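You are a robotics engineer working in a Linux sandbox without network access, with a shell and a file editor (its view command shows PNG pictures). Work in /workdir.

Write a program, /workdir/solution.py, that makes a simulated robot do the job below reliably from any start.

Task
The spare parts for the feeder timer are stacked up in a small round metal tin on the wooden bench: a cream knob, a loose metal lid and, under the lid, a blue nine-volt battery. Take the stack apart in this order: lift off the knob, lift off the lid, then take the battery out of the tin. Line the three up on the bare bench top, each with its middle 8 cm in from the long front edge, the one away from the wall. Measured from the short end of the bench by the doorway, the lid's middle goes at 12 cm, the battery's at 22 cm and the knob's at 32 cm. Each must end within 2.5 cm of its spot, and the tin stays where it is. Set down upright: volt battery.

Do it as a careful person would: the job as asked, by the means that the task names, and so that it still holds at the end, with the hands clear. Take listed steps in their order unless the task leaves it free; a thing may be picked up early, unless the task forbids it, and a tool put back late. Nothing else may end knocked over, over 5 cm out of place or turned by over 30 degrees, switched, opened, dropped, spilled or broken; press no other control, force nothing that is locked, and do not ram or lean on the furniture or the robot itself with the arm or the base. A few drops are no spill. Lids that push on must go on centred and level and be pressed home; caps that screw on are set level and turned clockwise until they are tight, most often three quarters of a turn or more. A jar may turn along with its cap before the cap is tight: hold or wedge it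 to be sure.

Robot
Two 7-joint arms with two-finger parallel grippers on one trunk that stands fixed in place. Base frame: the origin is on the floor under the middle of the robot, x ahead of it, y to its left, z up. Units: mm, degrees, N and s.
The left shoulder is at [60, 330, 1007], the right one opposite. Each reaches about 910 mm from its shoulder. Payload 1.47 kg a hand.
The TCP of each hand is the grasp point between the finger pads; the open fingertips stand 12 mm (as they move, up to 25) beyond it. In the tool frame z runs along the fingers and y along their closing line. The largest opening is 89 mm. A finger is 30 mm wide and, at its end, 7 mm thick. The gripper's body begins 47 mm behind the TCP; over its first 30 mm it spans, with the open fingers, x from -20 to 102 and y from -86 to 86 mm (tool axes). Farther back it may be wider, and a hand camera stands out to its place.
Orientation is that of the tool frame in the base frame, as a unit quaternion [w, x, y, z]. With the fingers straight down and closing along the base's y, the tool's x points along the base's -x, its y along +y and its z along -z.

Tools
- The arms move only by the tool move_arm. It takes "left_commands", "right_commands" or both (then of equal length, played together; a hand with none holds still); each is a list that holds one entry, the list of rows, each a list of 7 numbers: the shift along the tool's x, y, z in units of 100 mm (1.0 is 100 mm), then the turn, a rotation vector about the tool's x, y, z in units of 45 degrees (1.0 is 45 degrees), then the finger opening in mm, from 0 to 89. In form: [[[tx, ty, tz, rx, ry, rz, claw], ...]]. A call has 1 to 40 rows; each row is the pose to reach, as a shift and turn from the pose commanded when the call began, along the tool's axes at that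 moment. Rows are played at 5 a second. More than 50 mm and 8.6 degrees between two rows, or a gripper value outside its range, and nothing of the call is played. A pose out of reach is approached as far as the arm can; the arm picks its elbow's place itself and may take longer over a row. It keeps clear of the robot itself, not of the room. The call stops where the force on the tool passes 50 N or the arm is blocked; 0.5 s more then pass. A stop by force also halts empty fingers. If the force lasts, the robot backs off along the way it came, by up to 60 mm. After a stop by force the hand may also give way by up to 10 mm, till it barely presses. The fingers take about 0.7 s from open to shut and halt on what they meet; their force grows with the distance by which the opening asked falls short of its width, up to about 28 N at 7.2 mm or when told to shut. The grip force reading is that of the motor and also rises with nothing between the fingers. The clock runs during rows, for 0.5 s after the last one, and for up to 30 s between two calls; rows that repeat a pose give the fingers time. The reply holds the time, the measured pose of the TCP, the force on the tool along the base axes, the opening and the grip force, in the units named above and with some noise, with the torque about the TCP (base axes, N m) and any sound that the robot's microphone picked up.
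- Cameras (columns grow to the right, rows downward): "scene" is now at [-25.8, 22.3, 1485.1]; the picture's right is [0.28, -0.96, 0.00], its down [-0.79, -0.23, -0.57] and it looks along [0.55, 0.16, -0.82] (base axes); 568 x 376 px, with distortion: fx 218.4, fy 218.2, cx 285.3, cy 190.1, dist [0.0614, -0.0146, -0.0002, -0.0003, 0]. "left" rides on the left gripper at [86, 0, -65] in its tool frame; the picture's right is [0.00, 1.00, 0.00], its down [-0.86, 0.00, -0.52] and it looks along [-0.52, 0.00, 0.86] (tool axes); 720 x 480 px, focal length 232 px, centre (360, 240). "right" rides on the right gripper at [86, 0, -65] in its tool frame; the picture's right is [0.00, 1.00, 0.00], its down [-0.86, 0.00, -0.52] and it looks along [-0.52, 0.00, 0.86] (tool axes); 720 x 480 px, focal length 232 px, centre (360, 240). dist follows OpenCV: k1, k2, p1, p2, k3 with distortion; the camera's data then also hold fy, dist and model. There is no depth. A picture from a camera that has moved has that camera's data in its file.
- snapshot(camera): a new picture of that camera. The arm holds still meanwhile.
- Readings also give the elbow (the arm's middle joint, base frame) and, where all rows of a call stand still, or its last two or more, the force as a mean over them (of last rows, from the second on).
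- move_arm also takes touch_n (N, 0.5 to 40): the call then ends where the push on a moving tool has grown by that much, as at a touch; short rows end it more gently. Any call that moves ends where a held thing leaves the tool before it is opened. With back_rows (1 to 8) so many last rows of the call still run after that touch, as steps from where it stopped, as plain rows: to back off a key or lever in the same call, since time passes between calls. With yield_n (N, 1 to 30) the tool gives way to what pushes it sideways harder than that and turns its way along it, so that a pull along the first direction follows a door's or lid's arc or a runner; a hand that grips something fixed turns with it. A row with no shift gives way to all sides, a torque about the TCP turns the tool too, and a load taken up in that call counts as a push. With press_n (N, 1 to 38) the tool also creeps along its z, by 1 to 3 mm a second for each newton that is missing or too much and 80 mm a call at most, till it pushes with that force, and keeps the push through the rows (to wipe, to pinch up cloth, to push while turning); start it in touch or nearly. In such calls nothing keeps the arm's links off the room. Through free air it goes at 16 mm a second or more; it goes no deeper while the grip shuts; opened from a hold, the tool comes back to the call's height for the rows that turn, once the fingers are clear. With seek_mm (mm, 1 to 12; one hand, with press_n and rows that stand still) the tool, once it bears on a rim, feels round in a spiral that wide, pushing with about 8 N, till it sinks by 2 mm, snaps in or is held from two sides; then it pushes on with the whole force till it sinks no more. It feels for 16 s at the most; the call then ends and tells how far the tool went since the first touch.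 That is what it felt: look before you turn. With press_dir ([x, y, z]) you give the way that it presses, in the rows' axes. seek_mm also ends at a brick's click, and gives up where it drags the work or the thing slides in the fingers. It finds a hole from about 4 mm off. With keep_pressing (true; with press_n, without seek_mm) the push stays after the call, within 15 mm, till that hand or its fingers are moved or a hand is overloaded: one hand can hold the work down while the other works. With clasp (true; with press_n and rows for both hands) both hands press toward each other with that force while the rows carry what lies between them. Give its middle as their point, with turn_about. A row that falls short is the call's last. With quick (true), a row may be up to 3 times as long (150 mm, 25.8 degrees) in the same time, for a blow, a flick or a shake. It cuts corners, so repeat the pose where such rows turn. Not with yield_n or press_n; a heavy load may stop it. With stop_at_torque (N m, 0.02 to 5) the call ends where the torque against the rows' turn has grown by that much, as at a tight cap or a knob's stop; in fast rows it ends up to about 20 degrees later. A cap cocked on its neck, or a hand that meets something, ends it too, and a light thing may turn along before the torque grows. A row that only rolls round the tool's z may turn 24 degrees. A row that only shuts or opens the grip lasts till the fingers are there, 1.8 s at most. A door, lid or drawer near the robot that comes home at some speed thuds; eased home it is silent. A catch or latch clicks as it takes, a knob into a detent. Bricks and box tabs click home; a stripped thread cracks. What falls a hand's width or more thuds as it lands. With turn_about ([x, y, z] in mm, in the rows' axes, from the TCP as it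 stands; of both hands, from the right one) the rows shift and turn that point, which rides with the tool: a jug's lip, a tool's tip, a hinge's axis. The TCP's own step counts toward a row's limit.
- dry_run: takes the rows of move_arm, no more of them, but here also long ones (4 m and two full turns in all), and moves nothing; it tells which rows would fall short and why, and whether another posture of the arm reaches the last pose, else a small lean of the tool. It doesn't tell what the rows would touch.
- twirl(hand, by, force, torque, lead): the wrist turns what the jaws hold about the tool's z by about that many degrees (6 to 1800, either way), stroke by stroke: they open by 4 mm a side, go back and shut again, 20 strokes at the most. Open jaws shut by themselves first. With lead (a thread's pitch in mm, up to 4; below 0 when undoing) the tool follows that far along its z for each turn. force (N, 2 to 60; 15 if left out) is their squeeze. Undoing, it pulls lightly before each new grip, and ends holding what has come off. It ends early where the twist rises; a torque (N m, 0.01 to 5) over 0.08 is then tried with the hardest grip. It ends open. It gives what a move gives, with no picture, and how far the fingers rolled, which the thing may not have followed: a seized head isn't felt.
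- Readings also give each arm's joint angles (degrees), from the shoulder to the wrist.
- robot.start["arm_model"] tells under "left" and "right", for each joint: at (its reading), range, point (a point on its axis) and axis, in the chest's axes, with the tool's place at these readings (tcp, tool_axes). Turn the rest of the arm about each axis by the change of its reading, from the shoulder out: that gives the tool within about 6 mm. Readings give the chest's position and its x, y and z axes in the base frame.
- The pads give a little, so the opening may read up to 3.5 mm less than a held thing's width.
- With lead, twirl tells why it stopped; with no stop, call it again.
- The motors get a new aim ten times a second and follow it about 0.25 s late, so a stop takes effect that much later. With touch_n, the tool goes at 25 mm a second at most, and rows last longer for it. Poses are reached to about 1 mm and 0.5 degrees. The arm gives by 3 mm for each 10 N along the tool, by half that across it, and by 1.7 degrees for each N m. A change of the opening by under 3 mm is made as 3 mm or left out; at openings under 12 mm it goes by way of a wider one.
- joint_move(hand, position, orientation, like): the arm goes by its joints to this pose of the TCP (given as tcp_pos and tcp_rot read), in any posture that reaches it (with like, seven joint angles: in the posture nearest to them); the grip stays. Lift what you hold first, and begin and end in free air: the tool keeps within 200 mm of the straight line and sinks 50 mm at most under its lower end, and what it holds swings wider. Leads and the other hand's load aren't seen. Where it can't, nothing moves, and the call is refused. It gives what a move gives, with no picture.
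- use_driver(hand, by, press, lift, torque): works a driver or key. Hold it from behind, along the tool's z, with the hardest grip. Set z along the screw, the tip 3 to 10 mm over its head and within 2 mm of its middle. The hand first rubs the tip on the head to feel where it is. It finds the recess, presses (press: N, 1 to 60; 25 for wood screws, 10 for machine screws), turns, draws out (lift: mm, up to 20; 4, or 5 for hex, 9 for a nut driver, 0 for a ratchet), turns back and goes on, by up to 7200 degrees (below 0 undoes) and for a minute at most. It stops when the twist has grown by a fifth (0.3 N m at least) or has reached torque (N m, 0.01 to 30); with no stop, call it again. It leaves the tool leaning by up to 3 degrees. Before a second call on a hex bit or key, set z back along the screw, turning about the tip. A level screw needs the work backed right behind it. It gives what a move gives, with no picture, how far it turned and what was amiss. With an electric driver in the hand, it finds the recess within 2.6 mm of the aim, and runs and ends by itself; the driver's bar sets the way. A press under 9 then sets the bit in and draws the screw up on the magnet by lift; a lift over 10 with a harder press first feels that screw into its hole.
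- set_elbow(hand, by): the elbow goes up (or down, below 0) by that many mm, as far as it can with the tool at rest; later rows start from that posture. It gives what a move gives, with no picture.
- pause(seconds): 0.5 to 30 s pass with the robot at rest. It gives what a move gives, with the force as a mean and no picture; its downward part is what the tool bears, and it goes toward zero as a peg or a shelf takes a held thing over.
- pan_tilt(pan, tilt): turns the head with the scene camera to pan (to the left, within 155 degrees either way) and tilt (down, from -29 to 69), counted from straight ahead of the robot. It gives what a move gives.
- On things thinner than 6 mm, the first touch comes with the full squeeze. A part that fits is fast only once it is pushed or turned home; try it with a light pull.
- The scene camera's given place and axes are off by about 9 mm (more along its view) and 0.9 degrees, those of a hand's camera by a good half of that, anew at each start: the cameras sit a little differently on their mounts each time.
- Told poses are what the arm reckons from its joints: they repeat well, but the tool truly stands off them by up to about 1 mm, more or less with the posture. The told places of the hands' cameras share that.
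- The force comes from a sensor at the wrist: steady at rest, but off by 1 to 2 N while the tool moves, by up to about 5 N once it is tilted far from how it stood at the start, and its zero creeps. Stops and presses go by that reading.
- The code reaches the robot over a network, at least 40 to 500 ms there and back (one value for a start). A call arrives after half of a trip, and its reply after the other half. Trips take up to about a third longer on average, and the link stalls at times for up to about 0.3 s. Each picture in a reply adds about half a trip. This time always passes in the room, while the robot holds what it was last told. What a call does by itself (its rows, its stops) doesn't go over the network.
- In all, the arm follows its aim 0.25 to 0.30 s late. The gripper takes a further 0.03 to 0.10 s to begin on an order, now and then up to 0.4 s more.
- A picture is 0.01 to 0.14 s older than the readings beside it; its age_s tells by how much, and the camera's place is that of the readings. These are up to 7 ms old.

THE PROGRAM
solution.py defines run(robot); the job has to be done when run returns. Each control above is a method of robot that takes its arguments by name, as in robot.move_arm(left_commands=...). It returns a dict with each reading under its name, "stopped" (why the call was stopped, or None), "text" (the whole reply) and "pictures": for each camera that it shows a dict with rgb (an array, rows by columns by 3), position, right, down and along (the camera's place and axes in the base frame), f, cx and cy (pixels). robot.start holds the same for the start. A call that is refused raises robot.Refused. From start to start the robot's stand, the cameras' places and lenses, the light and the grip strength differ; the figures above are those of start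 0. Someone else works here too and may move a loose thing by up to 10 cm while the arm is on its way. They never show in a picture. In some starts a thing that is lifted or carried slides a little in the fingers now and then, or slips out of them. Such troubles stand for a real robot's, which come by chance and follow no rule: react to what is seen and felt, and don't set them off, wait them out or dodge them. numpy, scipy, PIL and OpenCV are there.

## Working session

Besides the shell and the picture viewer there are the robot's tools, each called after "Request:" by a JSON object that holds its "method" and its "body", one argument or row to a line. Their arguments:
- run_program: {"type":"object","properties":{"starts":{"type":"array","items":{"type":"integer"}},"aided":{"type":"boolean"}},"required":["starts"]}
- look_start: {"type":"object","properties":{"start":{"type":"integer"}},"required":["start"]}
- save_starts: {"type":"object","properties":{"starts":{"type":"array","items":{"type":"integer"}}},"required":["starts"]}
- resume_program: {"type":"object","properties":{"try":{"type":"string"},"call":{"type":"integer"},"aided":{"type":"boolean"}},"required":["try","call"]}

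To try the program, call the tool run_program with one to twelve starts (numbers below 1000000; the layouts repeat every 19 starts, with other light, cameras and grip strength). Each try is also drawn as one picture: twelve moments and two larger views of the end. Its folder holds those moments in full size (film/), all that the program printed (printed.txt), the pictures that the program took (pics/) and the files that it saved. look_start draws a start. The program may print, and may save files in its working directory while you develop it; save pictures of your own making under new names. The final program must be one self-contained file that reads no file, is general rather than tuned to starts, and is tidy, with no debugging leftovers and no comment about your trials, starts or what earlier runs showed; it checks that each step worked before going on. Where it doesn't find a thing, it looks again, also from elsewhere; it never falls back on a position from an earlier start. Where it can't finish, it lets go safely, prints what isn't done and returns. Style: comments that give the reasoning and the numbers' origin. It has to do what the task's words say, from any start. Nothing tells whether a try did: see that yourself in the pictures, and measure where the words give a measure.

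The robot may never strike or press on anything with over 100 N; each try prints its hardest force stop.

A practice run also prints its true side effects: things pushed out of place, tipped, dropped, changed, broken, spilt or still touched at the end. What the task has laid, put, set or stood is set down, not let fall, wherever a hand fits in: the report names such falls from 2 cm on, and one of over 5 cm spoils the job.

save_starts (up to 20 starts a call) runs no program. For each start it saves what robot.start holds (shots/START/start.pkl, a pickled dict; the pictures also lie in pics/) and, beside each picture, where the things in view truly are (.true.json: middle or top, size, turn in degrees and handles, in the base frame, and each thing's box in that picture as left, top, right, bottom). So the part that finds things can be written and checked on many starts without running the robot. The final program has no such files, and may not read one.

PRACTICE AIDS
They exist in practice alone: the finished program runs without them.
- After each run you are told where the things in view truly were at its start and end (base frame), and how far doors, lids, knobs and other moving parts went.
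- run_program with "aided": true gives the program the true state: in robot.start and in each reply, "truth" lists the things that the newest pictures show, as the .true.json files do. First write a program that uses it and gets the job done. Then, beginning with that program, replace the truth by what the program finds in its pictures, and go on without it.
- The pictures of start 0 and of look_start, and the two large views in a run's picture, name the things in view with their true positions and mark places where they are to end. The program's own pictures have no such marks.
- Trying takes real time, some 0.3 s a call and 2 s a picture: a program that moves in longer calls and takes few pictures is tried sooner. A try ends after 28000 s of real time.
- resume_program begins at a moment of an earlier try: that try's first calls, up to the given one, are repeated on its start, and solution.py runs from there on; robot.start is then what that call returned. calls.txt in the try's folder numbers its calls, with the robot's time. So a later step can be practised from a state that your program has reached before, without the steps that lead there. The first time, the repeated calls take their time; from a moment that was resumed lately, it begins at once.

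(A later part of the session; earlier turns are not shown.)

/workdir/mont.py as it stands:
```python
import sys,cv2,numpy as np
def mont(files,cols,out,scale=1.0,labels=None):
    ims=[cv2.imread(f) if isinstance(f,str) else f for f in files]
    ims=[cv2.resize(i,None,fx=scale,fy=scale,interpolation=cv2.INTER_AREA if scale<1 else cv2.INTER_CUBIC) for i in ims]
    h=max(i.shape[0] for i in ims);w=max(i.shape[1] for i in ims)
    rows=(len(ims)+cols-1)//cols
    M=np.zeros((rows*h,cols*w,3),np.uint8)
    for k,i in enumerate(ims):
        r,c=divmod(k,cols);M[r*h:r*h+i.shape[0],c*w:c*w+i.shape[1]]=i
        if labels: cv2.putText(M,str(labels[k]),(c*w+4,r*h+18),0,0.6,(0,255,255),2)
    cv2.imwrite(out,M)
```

Request:
{"method": "run_program", "body": {
  "starts": [2,3,4,5,6,7,8,9,10,11,12,13],
  "aided": true
}}

```text
start 2: the program ran to its end; ended at 61 s after 53 calls; force stops 0; side effects: none; picture: runs/004_start2/film.png
truly, at the start (base frame, mm): cream guitar knob middle [587.0, 21.0, 939.0], turned 45.0 degrees; archery bench top [1075.0, 339.0, 880.0], turned 45.0 degrees; split shot tin lid middle [587.0, 21.0, 925.0], turned 45.0 degrees; blue nine volt battery middle [587.0, 21.0, 906.0], turned 45.0 degrees; split shot tin middle [587.0, 21.0, 895.0], turned 45.0 degrees; grain scale tare button middle [464.0, -120.0, 902.0], slid to -0.0 (shut 0.0, open 3.0); grain scale power button middle [516.0, -68.0, 902.0], slid to -0.0 (shut 0.0, open 3.0); grain scale middle [523.0, -127.0, 889.0], turned -135.0 degrees; feeder run time dial middle [623.0, -192.0, 915.0], turned to 0.0 degrees (shut 0.0, open 180.0); feeder spinner plate middle [700.0, -219.0, 997.0], turned to 0.0 degrees (shut 0.0, open 360.0); red memory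 card middle [678.0, 175.0, 881.0], turned -125.0 degrees; game feeder timer test button middle [678.0, -141.0, 910.0], slid to -0.0 (shut 0.0, open 3.0); game feeder timer middle [700.0, -219.0, 930.0], turned -135.0 degrees; blue memory card middle [730.0, 213.0, 881.0], turned -145.0 degrees
truly, at the end (base frame, mm): cream guitar knob middle [567.0, 169.0, 887.0], turned 45.0 degrees; archery bench top [1075.0, 339.0, 880.0], turned 45.0 degrees; split shot tin lid middle [424.0, 27.0, 886.0], turned 45.0 degrees; blue nine volt battery middle [495.0, 98.0, 902.0], turned 45.0 degrees; split shot tin middle [587.0, 21.0, 895.0], turned 45.0 degrees; grain scale power button middle [516.0, -68.0, 902.0], slid to -0.0 (shut 0.0, open 3.0); grain scale tare button middle [464.0, -120.0, 902.0], slid to -0.0 (shut 0.0, open 3.0); grain scale middle [523.0, -127.0, 889.0], turned -135.0 degrees; feeder run time dial middle [623.0, -192.0, 915.0], turned to 0.0 degrees (shut 0.0, open 180.0); game feeder timer test button middle [678.0, -141.0, 910.0], slid to -0.0 (shut 0.0, open 3.0); red memory card middle [678.0, 175.0, 881.0], turned -125.0 degrees; feeder spinner plate middle [700.0, -219.0, 997.0], turned to 0.0 degrees (shut 0.0, open 360.0); card viewer erase button middle [753.0, 88.0, 908.0], slid to -0.0 (shut 0.0, open 3.0); game feeder timer middle [700.0, -219.0, 930.0], turned -135.0 degrees; card viewer next button middle [785.0, 120.0, 908.0], slid to -0.0 (shut 0.0, open 3.0); blue memory card middle [730.0, 213.0, 881.0], turned -145.0 degrees
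truly, parts that move: grain scale tare button slides from 0 (shut) to 3 (open) mm: -0 at the start, -0 to -0 on the way, -0 at the end; grain scale power button slides from 0 (shut) to 3 (open) mm: -0 at the start, -0 to -0 on the way, -0 at the end; feeder run time dial turns from 0 (shut) to 180 (open) degrees: 0 at the start, 0 to 0 on the way, 0 at the end; feeder spinner plate turns from 0 (shut) to 360 (open) degrees: 0 at the start, 0 to 0 on the way, 0 at the end; game feeder timer test button slides from 0 (shut) to 3 (open) mm: -0 at the start, -0 to -0 on the way, -0 at the end; den light switch turns from 0 (shut) to 50 (open) degrees: 50 at the start, 50 to 50 on the way, 50 at the end; card viewer erase button slides from 0 (shut) to 3 (open) mm: -0 at the start, -0 to -0 on the way, -0 at the end; card viewer next button slides from 0 (shut) to 3 (open) mm: -0 at the start, -0 to -0 on the way, -0 at the end

start 3: the program ran to its end; ended at 58 s after 51 calls; force stops 0; side effects: nine volt tipped; picture: runs/004_start3/film.png
truly, at the start (base frame, mm): cream guitar knob middle [622.0, -14.0, 939.0], turned 45.0 degrees; archery bench top [1110.0, 304.0, 880.0], turned 45.0 degrees; split shot tin lid middle [622.0, -14.0, 925.0], turned 45.0 degrees; blue nine volt battery middle [622.0, -14.0, 906.0], turned 45.0 degrees; split shot tin middle [622.0, -14.0, 895.0], turned 45.0 degrees; grain scale tare button middle [499.0, -156.0, 902.0], slid to -0.0 (shut 0.0, open 3.0); grain scale power button middle [552.0, -103.0, 902.0], slid to -0.0 (shut 0.0, open 3.0); grain scale middle [559.0, -163.0, 889.0], turned -135.0 degrees; feeder run time dial middle [659.0, -228.0, 915.0], turned to 0.0 degrees (shut 0.0, open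 180.0); feeder spinner plate middle [735.0, -255.0, 997.0], turned to 0.0 degrees (shut 0.0, open 360.0); red memory card middle [713.0, 139.0, 881.0], turned -125.0 degrees; game feeder timer test button middle [713.0, -176.0, 910.0], slid to -0.0 (shut 0.0, open 3.0)
truly, at the end (base frame, mm): cream guitar knob middle [601.0, 135.0, 887.0], turned 45.0 degrees; split shot tin lid middle [460.0, -8.0, 886.0], turned 45.0 degrees; blue nine volt battery middle [622.0, -16.0, 904.0], turned 25.0 degrees; split shot tin middle [622.0, -15.0, 895.0], turned 45.0 degrees; grain scale power button middle [552.0, -103.0, 902.0], slid to -0.0 (shut 0.0, open 3.0); grain scale tare button middle [499.0, -156.0, 902.0], slid to -0.0 (shut 0.0, open 3.0); grain scale middle [559.0, -163.0, 889.0], turned -135.0 degrees; feeder run time dial middle [659.0, -228.0, 915.0], turned to 0.0 degrees (shut 0.0, open 180.0); game feeder timer test button middle [713.0, -176.0, 910.0], slid to -0.0 (shut 0.0, open 3.0); red memory card middle [713.0, 139.0, 881.0], turned -125.0 degrees; feeder spinner plate middle [735.0, -255.0, 997.0], turned to 0.0 degrees (shut 0.0, open 360.0); game feeder timer middle [735.0, -255.0, 930.0], turned -135.0 degrees; card viewer next button middle [820.0, 85.0, 908.0], slid to -0.0 (shut 0.0, open 3.0); blue memory card middle [766.0, 178.0, 881.0], turned -145.0 degrees; card viewer middle [841.0, 63.0, 898.0], turned -135.0 degrees; card viewer power button middle [852.0, 116.0, 908.0], slid to -0.0 (shut 0.0, open 3.0)
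truly, parts that move: grain scale tare button slides from 0 (shut) to 3 (open) mm: -0 at the start, -0 to -0 on the way, -0 at the end; grain scale power button slides from 0 (shut) to 3 (open) mm: -0 at the start, -0 to -0 on the way, -0 at the end; feeder run time dial turns from 0 (shut) to 180 (open) degrees: 0 at the start, 0 to 0 on the way, 0 at the end; feeder spinner plate turns from 0 (shut) to 360 (open) degrees: 0 at the start, 0 to 0 on the way, 0 at the end; game feeder timer test button slides from 0 (shut) to 3 (open) mm: -0 at the start, -0 to -0 on the way, -0 at the end; card viewer erase button slides from 0 (shut) to 3 (open) mm: -0 at the start, -0 to -0 on the way, -0 at the end; card viewer next button slides from 0 (shut) to 3 (open) mm: -0 at the start, -0 to -0 on the way, -0 at the end; card viewer power button slides from 0 (shut) to 3 (open) mm: -0 at the start, -0 to -0 on the way, -0 at the end
52.7 stopped in row 4 (left hand): the held thing left the tool; the commanded pose is now the measured one
LOST

start 4: the program ran to its end; ended at 67 s after 53 calls; force stops 0; side effects: none; picture: runs/004_start4/film.png
truly, at the start (base frame, mm): cream guitar knob middle [658.0, 21.0, 939.0], turned 45.0 degrees; archery bench top [1146.0, 339.0, 880.0], turned 45.0 degrees; split shot tin lid middle [658.0, 21.0, 925.0], turned 45.0 degrees; blue nine volt battery middle [658.0, 21.0, 906.0], turned 45.0 degrees; split shot tin middle [658.0, 21.0, 895.0], turned 45.0 degrees; grain scale tare button middle [535.0, -120.0, 902.0], slid to -0.0 (shut 0.0, open 3.0); grain scale power button middle [587.0, -68.0, 902.0], slid to -0.0 (shut 0.0, open 3.0); grain scale middle [594.0, -127.0, 889.0], turned -135.0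 degrees; feeder run time dial middle [694.0, -192.0, 915.0], turned to 0.0 degrees (shut 0.0, open 180.0); feeder spinner plate middle [771.0, -219.0, 997.0], turned to 0.0 degrees (shut 0.0, open 360.0); game feeder timer test button middle [749.0, -141.0, 910.0], slid to -0.0 (shut 0.0, open 3.0)
truly, at the end (base frame, mm): cream guitar knob middle [637.0, 169.0, 887.0], turned 45.0 degrees; split shot tin lid middle [495.0, 28.0, 886.0], turned 45.0 degrees; blue nine volt battery middle [566.0, 99.0, 902.0], turned 45.0 degrees; split shot tin middle [658.0, 21.0, 895.0], turned 45.0 degrees; grain scale power button middle [587.0, -68.0, 902.0], slid to -0.0 (shut 0.0, open 3.0); grain scale tare button middle [535.0, -120.0, 902.0], slid to -0.0 (shut 0.0, open 3.0); grain scale middle [594.0, -127.0, 889.0], turned -135.0 degrees; feeder run time dial middle [694.0, -192.0, 915.0], turned to 0.0 degrees (shut 0.0, open 180.0); game feeder timer test button middle [749.0, -141.0, 910.0], slid to -0.0 (shut 0.0, open 3.0); red memory card middle [749.0, 175.0, 881.0], turned -125.0 degrees; feeder spinner plate middle [771.0, -219.0, 997.0], turned to 0.0 degrees (shut 0.0, open 360.0); card viewer erase button middle [824.0, 88.0, 908.0], slid to -0.0 (shut 0.0, open 3.0); game feeder timer middle [771.0, -219.0, 930.0], turned -135.0 degrees; card viewer next button middle [856.0, 120.0, 908.0], slid to -0.0 (shut 0.0, open 3.0); blue memory card middle [801.0, 213.0, 881.0], turned -145.0 degrees; card viewer middle [877.0, 99.0, 898.0], turned -135.0 degrees
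truly, parts that move: grain scale tare button slides from 0 (shut) to 3 (open) mm: -0 at the start, -0 to -0 on the way, -0 at the end; grain scale power button slides from 0 (shut) to 3 (open) mm: -0 at the start, -0 to -0 on the way, -0 at the end; feeder run time dial turns from 0 (shut) to 180 (open) degrees: 0 at the start, 0 to 0 on the way, 0 at the end; feeder spinner plate turns from 0 (shut) to 360 (open) degrees: 0 at the start, 0 to 0 on the way, 0 at the end; game feeder timer test button slides from 0 (shut) to 3 (open) mm: -0 at the start, -0 to -0 on the way, -0 at the end; card viewer erase button slides from 0 (shut) to 3 (open) mm: -0 at the start, -0 to -0 on the way, -0 at the end; card viewer next button slides from 0 (shut) to 3 (open) mm: -0 at the start, -0 to -0 on the way, -0 at the end; box call paddle turns from 0 (shut) to 46 (open) degrees: 0 at the start, 0 to 0 on the way, 0 at the end

start 5: the program ran to its end; ended at 76 s after 53 calls; force stops 0; side effects: none; picture: runs/004_start5/film.png
truly, at the start (base frame, mm): cream guitar knob middle [552.0, -14.0, 939.0], turned 45.0 degrees; archery bench top [1040.0, 304.0, 880.0], turned 45.0 degrees; split shot tin lid middle [552.0, -14.0, 925.0], turned 45.0 degrees; split shot tin middle [552.0, -14.0, 895.0], turned 45.0 degrees; grain scale tare button middle [428.0, -156.0, 902.0], slid to -0.0 (shut 0.0, open 3.0); grain scale power button middle [481.0, -103.0, 902.0], slid to -0.0 (shut 0.0, open 3.0); grain scale middle [488.0, -163.0, 889.0], turned -135.0 degrees; feeder run time dial middle [588.0, -228.0, 915.0], turned to 0.0 degrees (shut 0.0, open 180.0); feeder spinner plate middle [665.0, -255.0, 997.0], turned to 0.0 degrees (shut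 0.0, open 360.0); game feeder timer test button middle [643.0, -176.0, 910.0], slid to -0.0 (shut 0.0, open 3.0); game feeder timer middle [665.0, -255.0, 930.0], turned -135.0 degrees; red memory card middle [642.0, 139.0, 881.0], turned -125.0 degrees; blue memory card middle [695.0, 178.0, 881.0], turned -145.0 degrees; card viewer erase button middle [718.0, 53.0, 908.0], slid to -0.0 (shut 0.0, open 3.0)
truly, at the end (base frame, mm): cream guitar knob middle [532.0, 134.0, 887.0], turned 45.0 degrees; split shot tin lid middle [390.0, -8.0, 886.0], turned 45.0 degrees; blue nine volt battery middle [461.0, 63.0, 902.0], turned 45.0 degrees; split shot tin middle [552.0, -14.0, 895.0], turned 45.0 degrees; grain scale power button middle [481.0, -103.0, 902.0], slid to -0.0 (shut 0.0, open 3.0); grain scale tare button middle [428.0, -156.0, 902.0], slid to -0.0 (shut 0.0, open 3.0); grain scale middle [488.0, -163.0, 889.0], turned -135.0 degrees; feeder run time dial middle [588.0, -228.0, 915.0], turned to 0.0 degrees (shut 0.0, open 180.0); game feeder timer test button middle [643.0, -176.0, 910.0], slid to -0.0 (shut 0.0, open 3.0); red memory card middle [642.0, 139.0, 881.0], turned -125.0 degrees; feeder spinner plate middle [665.0, -255.0, 997.0], turned to 0.0 degrees (shut 0.0, open 360.0); card viewer erase button middle [718.0, 53.0, 908.0], slid to -0.0 (shut 0.0, open 3.0); fan light switch middle [574.0, -605.0, 1195.0], turned to -0.0 degrees (shut 0.0, open 50.0); game feeder timer middle [665.0, -255.0, 930.0], turned -135.0 degrees; card viewer next button middle [750.0, 85.0, 908.0], slid to -0.0 (shut 0.0, open 3.0); blue memory card middle [695.0, 178.0, 881.0], turned -145.0 degrees
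truly, parts that move: grain scale tare button slides from 0 (shut) to 3 (open) mm: -0 at the start, -0 to -0 on the way, -0 at the end; grain scale power button slides from 0 (shut) to 3 (open) mm: -0 at the start, -0 to -0 on the way, -0 at the end; feeder run time dial turns from 0 (shut) to 180 (open) degrees: 0 at the start, 0 to 0 on the way, 0 at the end; feeder spinner plate turns from 0 (shut) to 360 (open) degrees: 0 at the start, 0 to 0 on the way, 0 at the end; game feeder timer test button slides from 0 (shut) to 3 (open) mm: -0 at the start, -0 to -0 on the way, -0 at the end; card viewer erase button slides from 0 (shut) to 3 (open) mm: -0 at the start, -0 to -0 on the way, -0 at the end; card viewer next button slides from 0 (shut) to 3 (open) mm: -0 at the start, -0 to -0 on the way, -0 at the end; card viewer power button slides from 0 (shut) to 3 (open) mm: -0 at the start, -0 to -0 on the way, -0 at the end

start 6: the program ran to its end; ended at 75 s after 53 calls; force stops 0; side effects: none; picture: runs/004_start6/film.png
truly, at the start (base frame, mm): cream guitar knob middle [587.0, 21.0, 939.0], turned 45.0 degrees; archery bench top [1075.0, 339.0, 880.0], turned 45.0 degrees; split shot tin lid middle [587.0, 21.0, 925.0], turned 45.0 degrees; blue nine volt battery middle [587.0, 21.0, 906.0], turned 45.0 degrees; split shot tin middle [587.0, 21.0, 895.0], turned 45.0 degrees; grain scale tare button middle [464.0, -120.0, 902.0], slid to -0.0 (shut 0.0, open 3.0); grain scale power button middle [516.0, -68.0, 902.0], slid to -0.0 (shut 0.0, open 3.0); grain scale middle [523.0, -127.0, 889.0], turned -135.0 degrees; feeder run time dial middle [623.0, -192.0, 915.0], turned to 0.0 degrees (shut 0.0, open 180.0); feeder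 spinner plate middle [700.0, -219.0, 997.0], turned to 0.0 degrees (shut 0.0, open 360.0); game feeder timer test button middle [678.0, -141.0, 910.0], slid to -0.0 (shut 0.0, open 3.0); game feeder timer middle [700.0, -219.0, 930.0], turned -135.0 degrees; red memory card middle [678.0, 175.0, 881.0], turned -125.0 degrees
truly, at the end (base frame, mm): cream guitar knob middle [566.0, 169.0, 887.0], turned 45.0 degrees; split shot tin lid middle [425.0, 28.0, 886.0], turned 45.0 degrees; blue nine volt battery middle [496.0, 99.0, 902.0], turned 45.0 degrees; split shot tin middle [587.0, 21.0, 895.0], turned 45.0 degrees; grain scale power button middle [516.0, -68.0, 902.0], slid to -0.0 (shut 0.0, open 3.0); grain scale tare button middle [464.0, -120.0, 902.0], slid to -0.0 (shut 0.0, open 3.0); grain scale middle [523.0, -127.0, 889.0], turned -135.0 degrees; feeder run time dial middle [623.0, -192.0, 915.0], turned to 0.0 degrees (shut 0.0, open 180.0); game feeder timer test button middle [678.0, -141.0, 910.0], slid to -0.0 (shut 0.0, open 3.0); red memory card middle [678.0, 175.0, 881.0], turned -125.0 degrees; feeder spinner plate middle [700.0, -219.0, 997.0], turned to 0.0 degrees (shut 0.0, open 360.0); card viewer erase button middle [753.0, 88.0, 908.0], slid to -0.0 (shut 0.0, open 3.0); fan light switch middle [609.0, -570.0, 1195.0], turned to -0.0 degrees (shut 0.0, open 50.0); game feeder timer middle [700.0, -219.0, 930.0], turned -135.0 degrees; card viewer next button middle [785.0, 120.0, 908.0], slid to -0.0 (shut 0.0, open 3.0); blue memory card middle [730.0, 213.0, 881.0], turned -145.0 degrees
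truly, parts that move: grain scale tare button slides from 0 (shut) to 3 (open) mm: -0 at the start, -0 to -0 on the way, -0 at the end; grain scale power button slides from 0 (shut) to 3 (open) mm: -0 at the start, -0 to -0 on the way, -0 at the end; feeder run time dial turns from 0 (shut) to 180 (open) degrees: 0 at the start, 0 to 0 on the way, 0 at the end; feeder spinner plate turns from 0 (shut) to 360 (open) degrees: 0 at the start, 0 to 0 on the way, 0 at the end; game feeder timer test button slides from 0 (shut) to 3 (open) mm: -0 at the start, -0 to -0 on the way, -0 at the end; card viewer erase button slides from 0 (shut) to 3 (open) mm: -0 at the start, -0 to -0 on the way, -0 at the end; card viewer next button slides from 0 (shut) to 3 (open) mm: -0 at the start, -0 to -0 on the way, -0 at the end; card viewer power button slides from 0 (shut) to 3 (open) mm: -0 at the start, -0 to -0 on the way, -0 at the end

start 7: the program ran to its end; ended at 67 s after 53 calls; force stops 0; side effects: none; picture: runs/004_start7/film.png
truly, at the start (base frame, mm): cream guitar knob middle [622.0, -14.0, 939.0], turned 45.0 degrees; archery bench top [1110.0, 304.0, 880.0], turned 45.0 degrees; split shot tin lid middle [622.0, -14.0, 925.0], turned 45.0 degrees; blue nine volt battery middle [622.0, -14.0, 906.0], turned 45.0 degrees; split shot tin middle [622.0, -14.0, 895.0], turned 45.0 degrees; grain scale tare button middle [499.0, -156.0, 902.0], slid to -0.0 (shut 0.0, open 3.0); grain scale power button middle [552.0, -103.0, 902.0], slid to -0.0 (shut 0.0, open 3.0); grain scale middle [559.0, -163.0, 889.0], turned -135.0 degrees; feeder run time dial middle [659.0, -227.0, 915.0], turned to 0.0 degrees (shut 0.0, open 180.0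); game feeder timer test button middle [713.0, -176.0, 910.0], slid to -0.0 (shut 0.0, open 3.0); feeder spinner plate middle [735.0, -255.0, 997.0], turned to 0.0 degrees (shut 0.0, open 360.0); game feeder timer middle [735.0, -255.0, 930.0], turned -135.0 degrees
truly, at the end (base frame, mm): cream guitar knob middle [601.0, 134.0, 887.0], turned 45.0 degrees; split shot tin lid middle [460.0, -7.0, 886.0], turned 45.0 degrees; blue nine volt battery middle [530.0, 63.0, 902.0], turned 45.0 degrees; split shot tin middle [622.0, -14.0, 895.0], turned 45.0 degrees; grain scale power button middle [552.0, -103.0, 902.0], slid to -0.0 (shut 0.0, open 3.0); grain scale tare button middle [499.0, -156.0, 902.0], slid to -0.0 (shut 0.0, open 3.0); grain scale middle [559.0, -163.0, 889.0], turned -135.0 degrees; feeder run time dial middle [659.0, -227.0, 915.0], turned to 0.0 degrees (shut 0.0, open 180.0); game feeder timer test button middle [713.0, -176.0, 910.0], slid to -0.0 (shut 0.0, open 3.0); red memory card middle [713.0, 139.0, 881.0], turned -125.0 degrees; feeder spinner plate middle [735.0, -255.0, 997.0], turned to 0.0 degrees (shut 0.0, open 360.0); game feeder timer middle [735.0, -255.0, 930.0], turned -135.0 degrees; card viewer next button middle [820.0, 85.0, 908.0], slid to -0.0 (shut 0.0, open 3.0); blue memory card middle [766.0, 178.0, 881.0], turned -145.0 degrees; card viewer middle [841.0, 64.0, 898.0], turned -135.0 degrees; card viewer power button middle [852.0, 117.0, 908.0], slid to -0.0 (shut 0.0, open 3.0)
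truly, parts that move: grain scale tare button slides from 0 (shut) to 3 (open) mm: -0 at the start, -0 to -0 on the way, -0 at the end; grain scale power button slides from 0 (shut) to 3 (open) mm: -0 at the start, -0 to -0 on the way, -0 at the end; feeder run time dial turns from 0 (shut) to 180 (open) degrees: 0 at the start, 0 to 0 on the way, 0 at the end; game feeder timer test button slides from 0 (shut) to 3 (open) mm: -0 at the start, -0 to -0 on the way, -0 at the end; feeder spinner plate turns from 0 (shut) to 360 (open) degrees: 0 at the start, 0 to 0 on the way, 0 at the end; card viewer erase button slides from 0 (shut) to 3 (open) mm: -0 at the start, -0 to -0 on the way, -0 at the end; card viewer next button slides from 0 (shut) to 3 (open) mm: -0 at the start, -0 to -0 on the way, -0 at the end; card viewer power button slides from 0 (shut) to 3 (open) mm: -0 at the start, -0 to -0 on the way, -0 at the end

start 8: the program ran to its end; ended at 72 s after 53 calls; force stops 0; side effects: none; picture: runs/004_start8/film.png
truly, at the start (base frame, mm): cream guitar knob middle [658.0, 21.0, 939.0], turned 45.0 degrees; archery bench top [1146.0, 339.0, 880.0], turned 45.0 degrees; split shot tin lid middle [658.0, 21.0, 925.0], turned 45.0 degrees; blue nine volt battery middle [658.0, 21.0, 906.0], turned 45.0 degrees; split shot tin middle [658.0, 21.0, 895.0], turned 45.0 degrees; grain scale tare button middle [535.0, -120.0, 902.0], slid to -0.0 (shut 0.0, open 3.0); grain scale power button middle [587.0, -68.0, 902.0], slid to -0.0 (shut 0.0, open 3.0); grain scale middle [594.0, -127.0, 889.0], turned -135.0 degrees; feeder run time dial middle [694.0, -192.0, 915.0], turned to 0.0 degrees (shut 0.0, open 180.0); feeder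 spinner plate middle [771.0, -219.0, 997.0], turned to 0.0 degrees (shut 0.0, open 360.0); game feeder timer test button middle [749.0, -141.0, 910.0], slid to -0.0 (shut 0.0, open 3.0)
truly, at the end (base frame, mm): cream guitar knob middle [638.0, 168.0, 887.0], turned 45.0 degrees; archery bench top [1146.0, 339.0, 880.0], turned 45.0 degrees; split shot tin lid middle [496.0, 28.0, 886.0], turned 45.0 degrees; blue nine volt battery middle [566.0, 99.0, 902.0], turned 45.0 degrees; split shot tin middle [658.0, 21.0, 895.0], turned 45.0 degrees; grain scale power button middle [587.0, -68.0, 902.0], slid to -0.0 (shut 0.0, open 3.0); grain scale tare button middle [535.0, -120.0, 902.0], slid to -0.0 (shut 0.0, open 3.0); grain scale middle [594.0, -127.0, 889.0], turned -135.0 degrees; feeder run time dial middle [694.0, -192.0, 915.0], turned to 0.0 degrees (shut 0.0, open 180.0); game feeder timer test button middle [749.0, -141.0, 910.0], slid to -0.0 (shut 0.0, open 3.0); red memory card middle [749.0, 175.0, 881.0], turned -125.0 degrees; feeder spinner plate middle [771.0, -219.0, 997.0], turned to 0.0 degrees (shut 0.0, open 360.0); game feeder timer middle [771.0, -219.0, 930.0], turned -135.0 degrees; blue memory card middle [801.0, 213.0, 881.0], turned -145.0 degrees; card viewer middle [877.0, 99.0, 898.0], turned -135.0 degrees; card viewer power button middle [887.0, 152.0, 908.0], slid to -0.0 (shut 0.0, open 3.0)
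truly, parts that move: grain scale tare button slides from 0 (shut) to 3 (open) mm: -0 at the start, -0 to -0 on the way, -0 at the end; grain scale power button slides from 0 (shut) to 3 (open) mm: -0 at the start, -0 to -0 on the way, -0 at the end; feeder run time dial turns from 0 (shut) to 180 (open) degrees: 0 at the start, 0 to 0 on the way, 0 at the end; feeder spinner plate turns from 0 (shut) to 360 (open) degrees: 0 at the start, 0 to 0 on the way, 0 at the end; game feeder timer test button slides from 0 (shut) to 3 (open) mm: -0 at the start, -0 to -0 on the way, -0 at the end; card viewer erase button slides from 0 (shut) to 3 (open) mm: -0 at the start, -0 to -0 on the way, -0 at the end; card viewer next button slides from 0 (shut) to 3 (open) mm: -0 at the start, -0 to -0 on the way, -0 at the end; card viewer power button slides from 0 (shut) to 3 (open) mm: -0 at the start, -0 to -0 on the way, -0 at the end

start 9: the program ran to its end; ended at 64 s after 53 calls; force stops 0; side effects: none; picture: runs/004_start9/film.png
truly, at the start (base frame, mm): cream guitar knob middle [552.0, -14.0, 939.0], turned 45.0 degrees; archery bench top [1040.0, 304.0, 880.0], turned 45.0 degrees; split shot tin lid middle [552.0, -14.0, 925.0], turned 45.0 degrees; blue nine volt battery middle [552.0, -14.0, 906.0], turned 45.0 degrees; split shot tin middle [552.0, -14.0, 895.0], turned 45.0 degrees; grain scale tare button middle [428.0, -156.0, 902.0], slid to -0.0 (shut 0.0, open 3.0); grain scale power button middle [481.0, -103.0, 902.0], slid to -0.0 (shut 0.0, open 3.0); grain scale middle [488.0, -163.0, 889.0], turned -135.0 degrees; red memory card middle [642.0, 139.0, 881.0], turned -125.0 degrees; feeder run time dial middle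 [588.0, -228.0, 915.0], turned to 0.0 degrees (shut 0.0, open 180.0); feeder spinner plate middle [665.0, -255.0, 997.0], turned to 0.0 degrees (shut 0.0, open 360.0); blue memory card middle [695.0, 178.0, 881.0], turned -145.0 degrees; game feeder timer test button middle [643.0, -176.0, 910.0], slid to -0.0 (shut 0.0, open 3.0); card viewer erase button middle [718.0, 53.0, 908.0], slid to -0.0 (shut 0.0, open 3.0); game feeder timer middle [665.0, -255.0, 930.0], turned -135.0 degrees; card viewer next button middle [750.0, 85.0, 908.0], slid to -0.0 (shut 0.0, open 3.0)
truly, at the end (base frame, mm): cream guitar knob middle [532.0, 133.0, 887.0], turned 45.0 degrees; archery bench top [1040.0, 304.0, 880.0], turned 45.0 degrees; split shot tin lid middle [389.0, -8.0, 886.0], turned 45.0 degrees; blue nine volt battery middle [460.0, 63.0, 902.0], turned 45.0 degrees; split shot tin middle [552.0, -14.0, 895.0], turned 45.0 degrees; grain scale power button middle [481.0, -103.0, 902.0], slid to -0.0 (shut 0.0, open 3.0); grain scale tare button middle [428.0, -156.0, 902.0], slid to -0.0 (shut 0.0, open 3.0); grain scale middle [488.0, -163.0, 889.0], turned -135.0 degrees; feeder run time dial middle [588.0, -228.0, 915.0], turned to 0.0 degrees (shut 0.0, open 180.0); game feeder timer test button middle [643.0, -176.0, 910.0], slid to -0.0 (shut 0.0, open 3.0); red memory card middle [642.0, 139.0, 881.0], turned -125.0 degrees; feeder spinner plate middle [665.0, -255.0, 997.0], turned to 0.0 degrees (shut 0.0, open 360.0); game feeder timer middle [665.0, -255.0, 930.0], turned -135.0 degrees; card viewer next button middle [750.0, 85.0, 908.0], slid to -0.0 (shut 0.0, open 3.0); blue memory card middle [695.0, 178.0, 881.0], turned -145.0 degrees; card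 viewer middle [771.0, 63.0, 898.0], turned -135.0 degrees
truly, parts that move: grain scale tare button slides from 0 (shut) to 3 (open) mm: -0 at the start, -0 to -0 on the way, -0 at the end; grain scale power button slides from 0 (shut) to 3 (open) mm: -0 at the start, -0 to -0 on the way, -0 at the end; feeder run time dial turns from 0 (shut) to 180 (open) degrees: 0 at the start, 0 to 0 on the way, 0 at the end; feeder spinner plate turns from 0 (shut) to 360 (open) degrees: 0 at the start, 0 to 0 on the way, 0 at the end; game feeder timer test button slides from 0 (shut) to 3 (open) mm: -0 at the start, -0 to -0 on the way, -0 at the end; card viewer erase button slides from 0 (shut) to 3 (open) mm: -0 at the start, -0 to -0 on the way, -0 at the end; card viewer next button slides from 0 (shut) to 3 (open) mm: -0 at the start, -0 to -0 on the way, -0 at the end; card viewer power button slides from 0 (shut) to 3 (open) mm: -0 at the start, -0 to -0 on the way, -0 at the end

start 10: the program ran to its end; ended at 78 s after 53 calls; force stops 0; side effects: none; picture: runs/004_start10/film.png
truly, at the start (base frame, mm): cream guitar knob middle [587.0, 21.0, 939.0], turned 45.0 degrees; archery bench top [1075.0, 339.0, 880.0], turned 45.0 degrees; split shot tin lid middle [587.0, 21.0, 925.0], turned 45.0 degrees; split shot tin middle [587.0, 21.0, 895.0], turned 45.0 degrees; grain scale tare button middle [464.0, -120.0, 902.0], slid to -0.0 (shut 0.0, open 3.0); grain scale power button middle [516.0, -68.0, 902.0], slid to -0.0 (shut 0.0, open 3.0); grain scale middle [523.0, -127.0, 889.0], turned -135.0 degrees; feeder run time dial middle [623.0, -192.0, 915.0], turned to 0.0 degrees (shut 0.0, open 180.0); feeder spinner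 plate middle [700.0, -219.0, 997.0], turned to 0.0 degrees (shut 0.0, open 360.0); game feeder timer test button middle [678.0, -141.0, 910.0], slid to -0.0 (shut 0.0, open 3.0); game feeder timer middle [700.0, -219.0, 930.0], turned -135.0 degrees; red memory card middle [678.0, 175.0, 881.0], turned -125.0 degrees
truly, at the end (base frame, mm): cream guitar knob middle [566.0, 169.0, 887.0], turned 46.0 degrees; archery bench top [1075.0, 339.0, 880.0], turned 45.0 degrees; split shot tin lid middle [427.0, 31.0, 886.0], turned 45.0 degrees; blue nine volt battery middle [495.0, 98.0, 902.0], turned 45.0 degrees; split shot tin middle [587.0, 21.0, 895.0], turned 45.0 degrees; grain scale power button middle [516.0, -68.0, 902.0], slid to -0.0 (shut 0.0, open 3.0); grain scale tare button middle [464.0, -120.0, 902.0], slid to -0.0 (shut 0.0, open 3.0); grain scale middle [523.0, -127.0, 889.0], turned -135.0 degrees; feeder run time dial middle [623.0, -192.0, 915.0], turned to 0.0 degrees (shut 0.0, open 180.0); game feeder timer test button middle [678.0, -141.0, 910.0], slid to -0.0 (shut 0.0, open 3.0); red memory card middle [678.0, 175.0, 881.0], turned -125.0 degrees; feeder spinner plate middle [700.0, -219.0, 997.0], turned to 0.0 degrees (shut 0.0, open 360.0); card viewer erase button middle [753.0, 88.0, 908.0], slid to -0.0 (shut 0.0, open 3.0); fan light switch middle [609.0, -570.0, 1195.0], turned to -0.0 degrees (shut 0.0, open 50.0); game feeder timer middle [700.0, -219.0, 930.0], turned -135.0 degrees; card viewer next button middle [785.0, 120.0, 908.0], slid to -0.0 (shut 0.0, open 3.0)
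truly, parts that move: grain scale tare button slides from 0 (shut) to 3 (open) mm: -0 at the start, -0 to -0 on the way, -0 at the end; grain scale power button slides from 0 (shut) to 3 (open) mm: -0 at the start, -0 to -0 on the way, -0 at the end; feeder run time dial turns from 0 (shut) to 180 (open) degrees: 0 at the start, 0 to 0 on the way, 0 at the end; feeder spinner plate turns from 0 (shut) to 360 (open) degrees: 0 at the start, 0 to 0 on the way, 0 at the end; game feeder timer test button slides from 0 (shut) to 3 (open) mm: -0 at the start, -0 to -0 on the way, -0 at the end; card viewer erase button slides from 0 (shut) to 3 (open) mm: -0 at the start, -0 to -0 on the way, -0 at the end; card viewer next button slides from 0 (shut) to 3 (open) mm: -0 at the start, -0 to -0 on the way, -0 at the end; box call paddle turns from 0 (shut) to 46 (open) degrees: 0 at the start, 0 to 0 on the way, 0 at the end

start 11: the program ran to its end; ended at 78 s after 53 calls; force stops 0; side effects: none; picture: runs/004_start11/film.png
truly, at the start (base frame, mm): cream guitar knob middle [622.0, -14.0, 939.0], turned 45.0 degrees; archery bench top [1110.0, 304.0, 880.0], turned 45.0 degrees; split shot tin lid middle [622.0, -14.0, 925.0], turned 45.0 degrees; blue nine volt battery middle [622.0, -14.0, 906.0], turned 45.0 degrees; split shot tin middle [622.0, -14.0, 895.0], turned 45.0 degrees; grain scale tare button middle [499.0, -156.0, 902.0], slid to -0.0 (shut 0.0, open 3.0); grain scale power button middle [552.0, -103.0, 902.0], slid to -0.0 (shut 0.0, open 3.0); grain scale middle [559.0, -163.0, 889.0], turned -135.0 degrees; feeder run time dial middle [659.0, -228.0, 915.0], turned to 0.0 degrees (shut 0.0, open 180.0); feeder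 spinner plate middle [735.0, -255.0, 997.0], turned to 0.0 degrees (shut 0.0, open 360.0); game feeder timer test button middle [713.0, -176.0, 910.0], slid to -0.0 (shut 0.0, open 3.0); red memory card middle [713.0, 139.0, 881.0], turned -125.0 degrees
truly, at the end (base frame, mm): cream guitar knob middle [601.0, 134.0, 887.0], turned 45.0 degrees; split shot tin lid middle [460.0, -7.0, 886.0], turned 45.0 degrees; blue nine volt battery middle [531.0, 63.0, 902.0], turned 45.0 degrees; split shot tin middle [622.0, -14.0, 895.0], turned 45.0 degrees; grain scale power button middle [552.0, -103.0, 902.0], slid to -0.0 (shut 0.0, open 3.0); grain scale tare button middle [499.0, -156.0, 902.0], slid to -0.0 (shut 0.0, open 3.0); grain scale middle [559.0, -163.0, 889.0], turned -135.0 degrees; feeder run time dial middle [659.0, -228.0, 915.0], turned to 0.0 degrees (shut 0.0, open 180.0); game feeder timer test button middle [713.0, -176.0, 910.0], slid to -0.0 (shut 0.0, open 3.0); red memory card middle [713.0, 139.0, 881.0], turned -125.0 degrees; feeder spinner plate middle [735.0, -255.0, 997.0], turned to 0.0 degrees (shut 0.0, open 360.0); card viewer erase button middle [788.0, 53.0, 908.0], slid to -0.0 (shut 0.0, open 3.0); game feeder timer middle [735.0, -255.0, 930.0], turned -135.0 degrees; card viewer next button middle [820.0, 85.0, 908.0], slid to -0.0 (shut 0.0, open 3.0); blue memory card middle [766.0, 178.0, 881.0], turned -145.0 degrees; card viewer middle [841.0, 63.0, 898.0], turned -135.0 degrees
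truly, parts that move: grain scale tare button slides from 0 (shut) to 3 (open) mm: -0 at the start, -0 to -0 on the way, -0 at the end; grain scale power button slides from 0 (shut) to 3 (open) mm: -0 at the start, -0 to -0 on the way, -0 at the end; feeder run time dial turns from 0 (shut) to 180 (open) degrees: 0 at the start, 0 to 0 on the way, 0 at the end; feeder spinner plate turns from 0 (shut) to 360 (open) degrees: 0 at the start, 0 to 0 on the way, 0 at the end; game feeder timer test button slides from 0 (shut) to 3 (open) mm: -0 at the start, -0 to -0 on the way, -0 at the end; card viewer erase button slides from 0 (shut) to 3 (open) mm: -0 at the start, -0 to -0 on the way, -0 at the end; card viewer next button slides from 0 (shut) to 3 (open) mm: -0 at the start, -0 to -0 on the way, -0 at the end; card viewer power button slides from 0 (shut) to 3 (open) mm: -0 at the start, -0 to -0 on the way, -0 at the end

start 12: the program ran to its end; ended at 67 s after 53 calls; force stops 0; side effects: none; picture: runs/004_start12/film.png
truly, at the start (base frame, mm): cream guitar knob middle [658.0, 21.0, 939.0], turned 45.0 degrees; archery bench top [1146.0, 339.0, 880.0], turned 45.0 degrees; split shot tin lid middle [658.0, 21.0, 925.0], turned 45.0 degrees; blue nine volt battery middle [658.0, 21.0, 906.0], turned 45.0 degrees; split shot tin middle [658.0, 21.0, 895.0], turned 45.0 degrees; grain scale tare button middle [535.0, -120.0, 902.0], slid to -0.0 (shut 0.0, open 3.0); grain scale power button middle [587.0, -68.0, 902.0], slid to -0.0 (shut 0.0, open 3.0); grain scale middle [594.0, -127.0, 889.0], turned -135.0 degrees; feeder run time dial middle [694.0, -192.0, 915.0], turned to 0.0 degrees (shut 0.0, open 180.0)
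truly, at the end (base frame, mm): cream guitar knob middle [638.0, 169.0, 887.0], turned 45.0 degrees; split shot tin lid middle [495.0, 29.0, 886.0], turned 45.0 degrees; blue nine volt battery middle [567.0, 98.0, 902.0], turned 45.0 degrees; split shot tin middle [658.0, 21.0, 895.0], turned 45.0 degrees; grain scale power button middle [587.0, -68.0, 902.0], slid to -0.0 (shut 0.0, open 3.0); grain scale tare button middle [535.0, -120.0, 902.0], slid to -0.0 (shut 0.0, open 3.0); grain scale middle [594.0, -127.0, 889.0], turned -135.0 degrees; feeder run time dial middle [694.0, -192.0, 915.0], turned to 0.0 degrees (shut 0.0, open 180.0); game feeder timer test button middle [749.0, -141.0, 910.0], slid to -0.0 (shut 0.0, open 3.0); red memory card middle [749.0, 175.0, 881.0], turned -125.0 degrees; feeder spinner plate middle [771.0, -219.0, 997.0], turned to 0.0 degrees (shut 0.0, open 360.0); card viewer erase button middle [824.0, 88.0, 908.0], slid to -0.0 (shut 0.0, open 3.0); game feeder timer middle [771.0, -219.0, 930.0], turned -135.0 degrees; card viewer next button middle [856.0, 120.0, 908.0], slid to -0.0 (shut 0.0, open 3.0); blue memory card middle [801.0, 213.0, 881.0], turned -145.0 degrees; card viewer middle [877.0, 99.0, 898.0], turned -135.0 degrees
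truly, parts that move: grain scale tare button slides from 0 (shut) to 3 (open) mm: -0 at the start, -0 to -0 on the way, -0 at the end; grain scale power button slides from 0 (shut) to 3 (open) mm: -0 at the start, -0 to -0 on the way, -0 at the end; feeder run time dial turns from 0 (shut) to 180 (open) degrees: 0 at the start, 0 to 0 on the way, 0 at the end; fan light switch turns from 0 (shut) to 50 (open) degrees: -0 at the start, -0 to -0 on the way, -0 at the end; game feeder timer test button slides from 0 (shut) to 3 (open) mm: -0 at the start, -0 to -0 on the way, -0 at the end; card viewer erase button slides from 0 (shut) to 3 (open) mm: -0 at the start, -0 to -0 on the way, -0 at the end; feeder spinner plate turns from 0 (shut) to 360 (open) degrees: 0 at the start, 0 to 0 on the way, 0 at the end; card viewer next button slides from 0 (shut) to 3 (open) mm: -0 at the start, -0 to -0 on the way, -0 at the end

start 13: the program ran to its end; ended at 58 s after 53 calls; force stops 0; side effects: none; picture: runs/004_start13/film.png
truly, at the start (base frame, mm): cream guitar knob middle [552.0, -14.0, 939.0], turned 45.0 degrees; archery bench top [1040.0, 304.0, 880.0], turned 45.0 degrees; split shot tin lid middle [552.0, -14.0, 925.0], turned 45.0 degrees; split shot tin middle [552.0, -14.0, 895.0], turned 45.0 degrees; grain scale tare button middle [428.0, -156.0, 902.0], slid to -0.0 (shut 0.0, open 3.0); grain scale power button middle [481.0, -103.0, 902.0], slid to -0.0 (shut 0.0, open 3.0); grain scale middle [488.0, -163.0, 889.0], turned -135.0 degrees; feeder run time dial middle [588.0, -228.0, 915.0], turned to 0.0 degrees (shut 0.0, open 180.0); feeder spinner plate middle [665.0, -255.0, 997.0], turned to 0.0 degrees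 (shut 0.0, open 360.0); game feeder timer test button middle [643.0, -176.0, 910.0], slid to -0.0 (shut 0.0, open 3.0); game feeder timer middle [665.0, -255.0, 930.0], turned -135.0 degrees; red memory card middle [642.0, 139.0, 881.0], turned -125.0 degrees; pink trail tape roll middle [764.0, -226.0, 1312.0], turned -133.0 degrees; blue memory card middle [695.0, 178.0, 881.0], turned -145.0 degrees
truly, at the end (base frame, mm): cream guitar knob middle [531.0, 134.0, 887.0], turned 45.0 degrees; split shot tin lid middle [388.0, -9.0, 886.0], turned 45.0 degrees; blue nine volt battery middle [460.0, 64.0, 902.0], turned 45.0 degrees; split shot tin middle [552.0, -14.0, 895.0], turned 45.0 degrees; grain scale power button middle [481.0, -103.0, 902.0], slid to -0.0 (shut 0.0, open 3.0); grain scale tare button middle [428.0, -156.0, 902.0], slid to -0.0 (shut 0.0, open 3.0); grain scale middle [488.0, -163.0, 889.0], turned -135.0 degrees; feeder run time dial middle [588.0, -228.0, 915.0], turned to 0.0 degrees (shut 0.0, open 180.0); game feeder timer test button middle [643.0, -176.0, 910.0], slid to -0.0 (shut 0.0, open 3.0); red memory card middle [642.0, 139.0, 881.0], turned -125.0 degrees; feeder spinner plate middle [665.0, -255.0, 997.0], turned to 0.0 degrees (shut 0.0, open 360.0); card viewer erase button middle [718.0, 53.0, 908.0], slid to -0.0 (shut 0.0, open 3.0); fan light switch middle [574.0, -605.0, 1195.0], turned to -0.0 degrees (shut 0.0, open 50.0); fan wall switch middle [608.0, -571.0, 1205.0], turned to 50.0 degrees (shut 0.0, open 50.0); game feeder timer middle [665.0, -255.0, 930.0], turned -135.0 degrees; card viewer next button middle [750.0, 85.0, 908.0], slid to -0.0 (shut 0.0, open 3.0)
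truly, parts that move: grain scale tare button slides from 0 (shut) to 3 (open) mm: -0 at the start, -0 to -0 on the way, -0 at the end; grain scale power button slides from 0 (shut) to 3 (open) mm: -0 at the start, -0 to -0 on the way, -0 at the end; feeder run time dial turns from 0 (shut) to 180 (open) degrees: 0 at the start, 0 to 0 on the way, 0 at the end; feeder spinner plate turns from 0 (shut) to 360 (open) degrees: 0 at the start, 0 to 0 on the way, 0 at the end; game feeder timer test button slides from 0 (shut) to 3 (open) mm: -0 at the start, -0 to -0 on the way, -0 at the end; fan light switch turns from 0 (shut) to 50 (open) degrees: -0 at the start, -0 to -0 on the way, -0 at the end; fan wall switch turns from 0 (shut) to 50 (open) degrees: 50 at the start, 50 to 50 on the way, 50 at the end; mud room light switch turns from 0 (shut) to 50 (open) degrees: 50 at the start, 50 to 50 on the way, 50 at the end
```

```bash
cd /workdir; tail -12 runs/004_start3/trace.txt | cut -c1-230; for s in 2 3 4 5 6 7 8 9 10 11 12 13; do echo -n "$s: "; python3 - <<E
import re
out=[]
for l in open('runs/004_start$s/trace.txt'):
    m=re.match(r'SNAP (\w+) (lifted|carried) (.*)',l)
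    if m:
        d={a[0]:a[1:] for a in eval(m[3])}.get(m[1]); out.append(f"{m[1][0]}{d[0][2]:.0f}/{d[2]}/w{w}" if d else '?')
    m=re.search(r' w ([\d.]+) ([\d.]+)',l)
    if m: w=m[1]
print(*out, m and m[2])
E
done; python3 -c "
from mont import mont
import glob,cv2
f=sorted(glob.glob('runs/004_start3/pics/0*_left.png'))
ims=[cv2.imread(x)[160:400,240:480] for x in f[-6:-1]]
mont(ims,3,'v/a.png',2.2,[x[-12:] for x in f[-6:-1]])
"
```

```text
go [622.  -14.  938.1] err [ 0.1  0.4 -1. ] ang 0.18 w 45.2 0.0 F [-0.4, 0.1, -0.1] t 48.4 []
SNAP bat at [('knob', [601.0, 135.0, 887.0], 45.0, 0), ('lid', [460.0, -8.0, 886.0], 45.0, 0), ('bat', [622.0, -14.0, 906.0], 45.0, 0), ('tin', [622.0, -14.0, 895.0], 45.0, 0)]
go [622.  -14.  938.1] err [-0.1  0.1 -0.5] ang 0.13 w 25.2 0.0 F [-0.4, 0.1, 0.0] t 49.7 []
go [622.  -14.  938.1] err [-0.1  0.2 -0.5] ang 0.18 w 16.8 28.3 F [-0.4, 0.2, 0.0] t 51.2 []
go [622.  -14.  972.1] err [ 0.1  0.4 -0.1] ang 0.13 w 0.0 21.0 F [-0.3, 0.1, -0.2] t 52.7 ['stopped in row 4 (left hand): the held thing left the tool; the commanded pose is now the measured one']
SNAP bat lifted [('knob', [601.0, 135.0, 887.0], 45.0, 0), ('lid', [460.0, -8.0, 886.0], 45.0, 0), ('bat', [622.0, -16.0, 904.0], 25.0, 53), ('tin', [622.0, -15.0, 895.0], 45.0, 0)]
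go [530.2  63.6 972. ] err [-0.5 -0.2 -0.4] ang 0.11 w 0.0 21.0 F [0.1, -0.2, -0.1] t 54.4 []
SNAP lost [('knob', [601.0, 135.0, 887.0], 45.0, 0), ('lid', [460.0, -8.0, 886.0], 45.0, 0), ('bat', [622.0, -16.0, 904.0], 25.0, 53), ('tin', [622.0, -15.0, 895.0], 45.0, 0)]
go [ 530.2   63.6 1012. ] err [ 0.3 -0.3  0.6] ang 0.16 w 88.8 0.1 F [-0.3, 0.2, -0.3] t 55.9 []
SNAP lost2 [('knob', [601.0, 135.0, 887.0], 45.0, 0), ('lid', [460.0, -8.0, 886.0], 45.0, 0), ('bat', [622.0, -16.0, 904.0], 25.0, 53), ('tin', [622.0, -15.0, 895.0], 45.0, 0)]
go [ 480.7  -14.2 1100. ] err [-0.5  0.2 -0.2] ang 0.31 w 88.8 0.0 F [0.2, 0.4, 0.2] t 57.4 []
SNAP end [('knob', [601.0, 135.0, 887.0], 45.0, 0), ('lid', [460.0, -8.0, 886.0], 45.0, 0), ('bat', [622.0, -16.0, 904.0], 25.0, 53), ('tin', [622.0, -15.0, 895.0], 45.0, 0)]
2: k952/0/w21.6 k952/0/w21.6 l944/0/w65.6 l944/0/w65.6 b941/0/w16.7 b940/0/w16.7 None
3: k951/0/w21.6 k951/0/w21.6 l944/1/w65.6 l944/1/w65.6 b904/53/w0.0 None
4: k947/0/w18.4 k947/0/w18.4 l943/0/w65.5 l943/0/w65.5 b940/0/w16.9 b940/0/w16.9 None
5: k948/0/w18.4 k948/0/w18.4 l943/0/w65.5 l943/0/w65.5 b940/0/w16.9 b940/0/w16.9 None
6: k947/0/w18.4 k947/0/w18.4 l943/0/w65.5 l943/1/w65.5 b941/0/w16.8 b940/0/w16.8 None
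7: k945/0/w16.8 k945/0/w16.8 l943/1/w65.5 l942/1/w65.5 b940/0/w16.8 b941/0/w16.8 None
8: k951/0/w20.4 k951/0/w20.4 l943/0/w65.7 l942/0/w65.7 b940/0/w17.1 b940/0/w17.1 None
9: k952/0/w21.6 k952/0/w21.6 l943/0/w65.6 l944/1/w65.6 b940/0/w16.8 b939/0/w16.8 None
10: k951/0/w21.3 k951/0/w21.3 l944/1/w65.5 l949/0/w65.5 b940/0/w16.9 b940/0/w16.9 None
11: k951/0/w20.8 k952/0/w20.8 l943/0/w65.6 l942/0/w65.6 b941/0/w16.7 b940/0/w16.7 None
12: k951/0/w20.6 k952/0/w20.6 l943/1/w65.5 l942/1/w65.5 b941/0/w16.8 b940/0/w16.8 None
13: k952/0/w21.6 k952/0/w21.6 l950/1/w65.6 l949/1/w65.6 b941/0/w16.8 b940/0/w16.8 None
```

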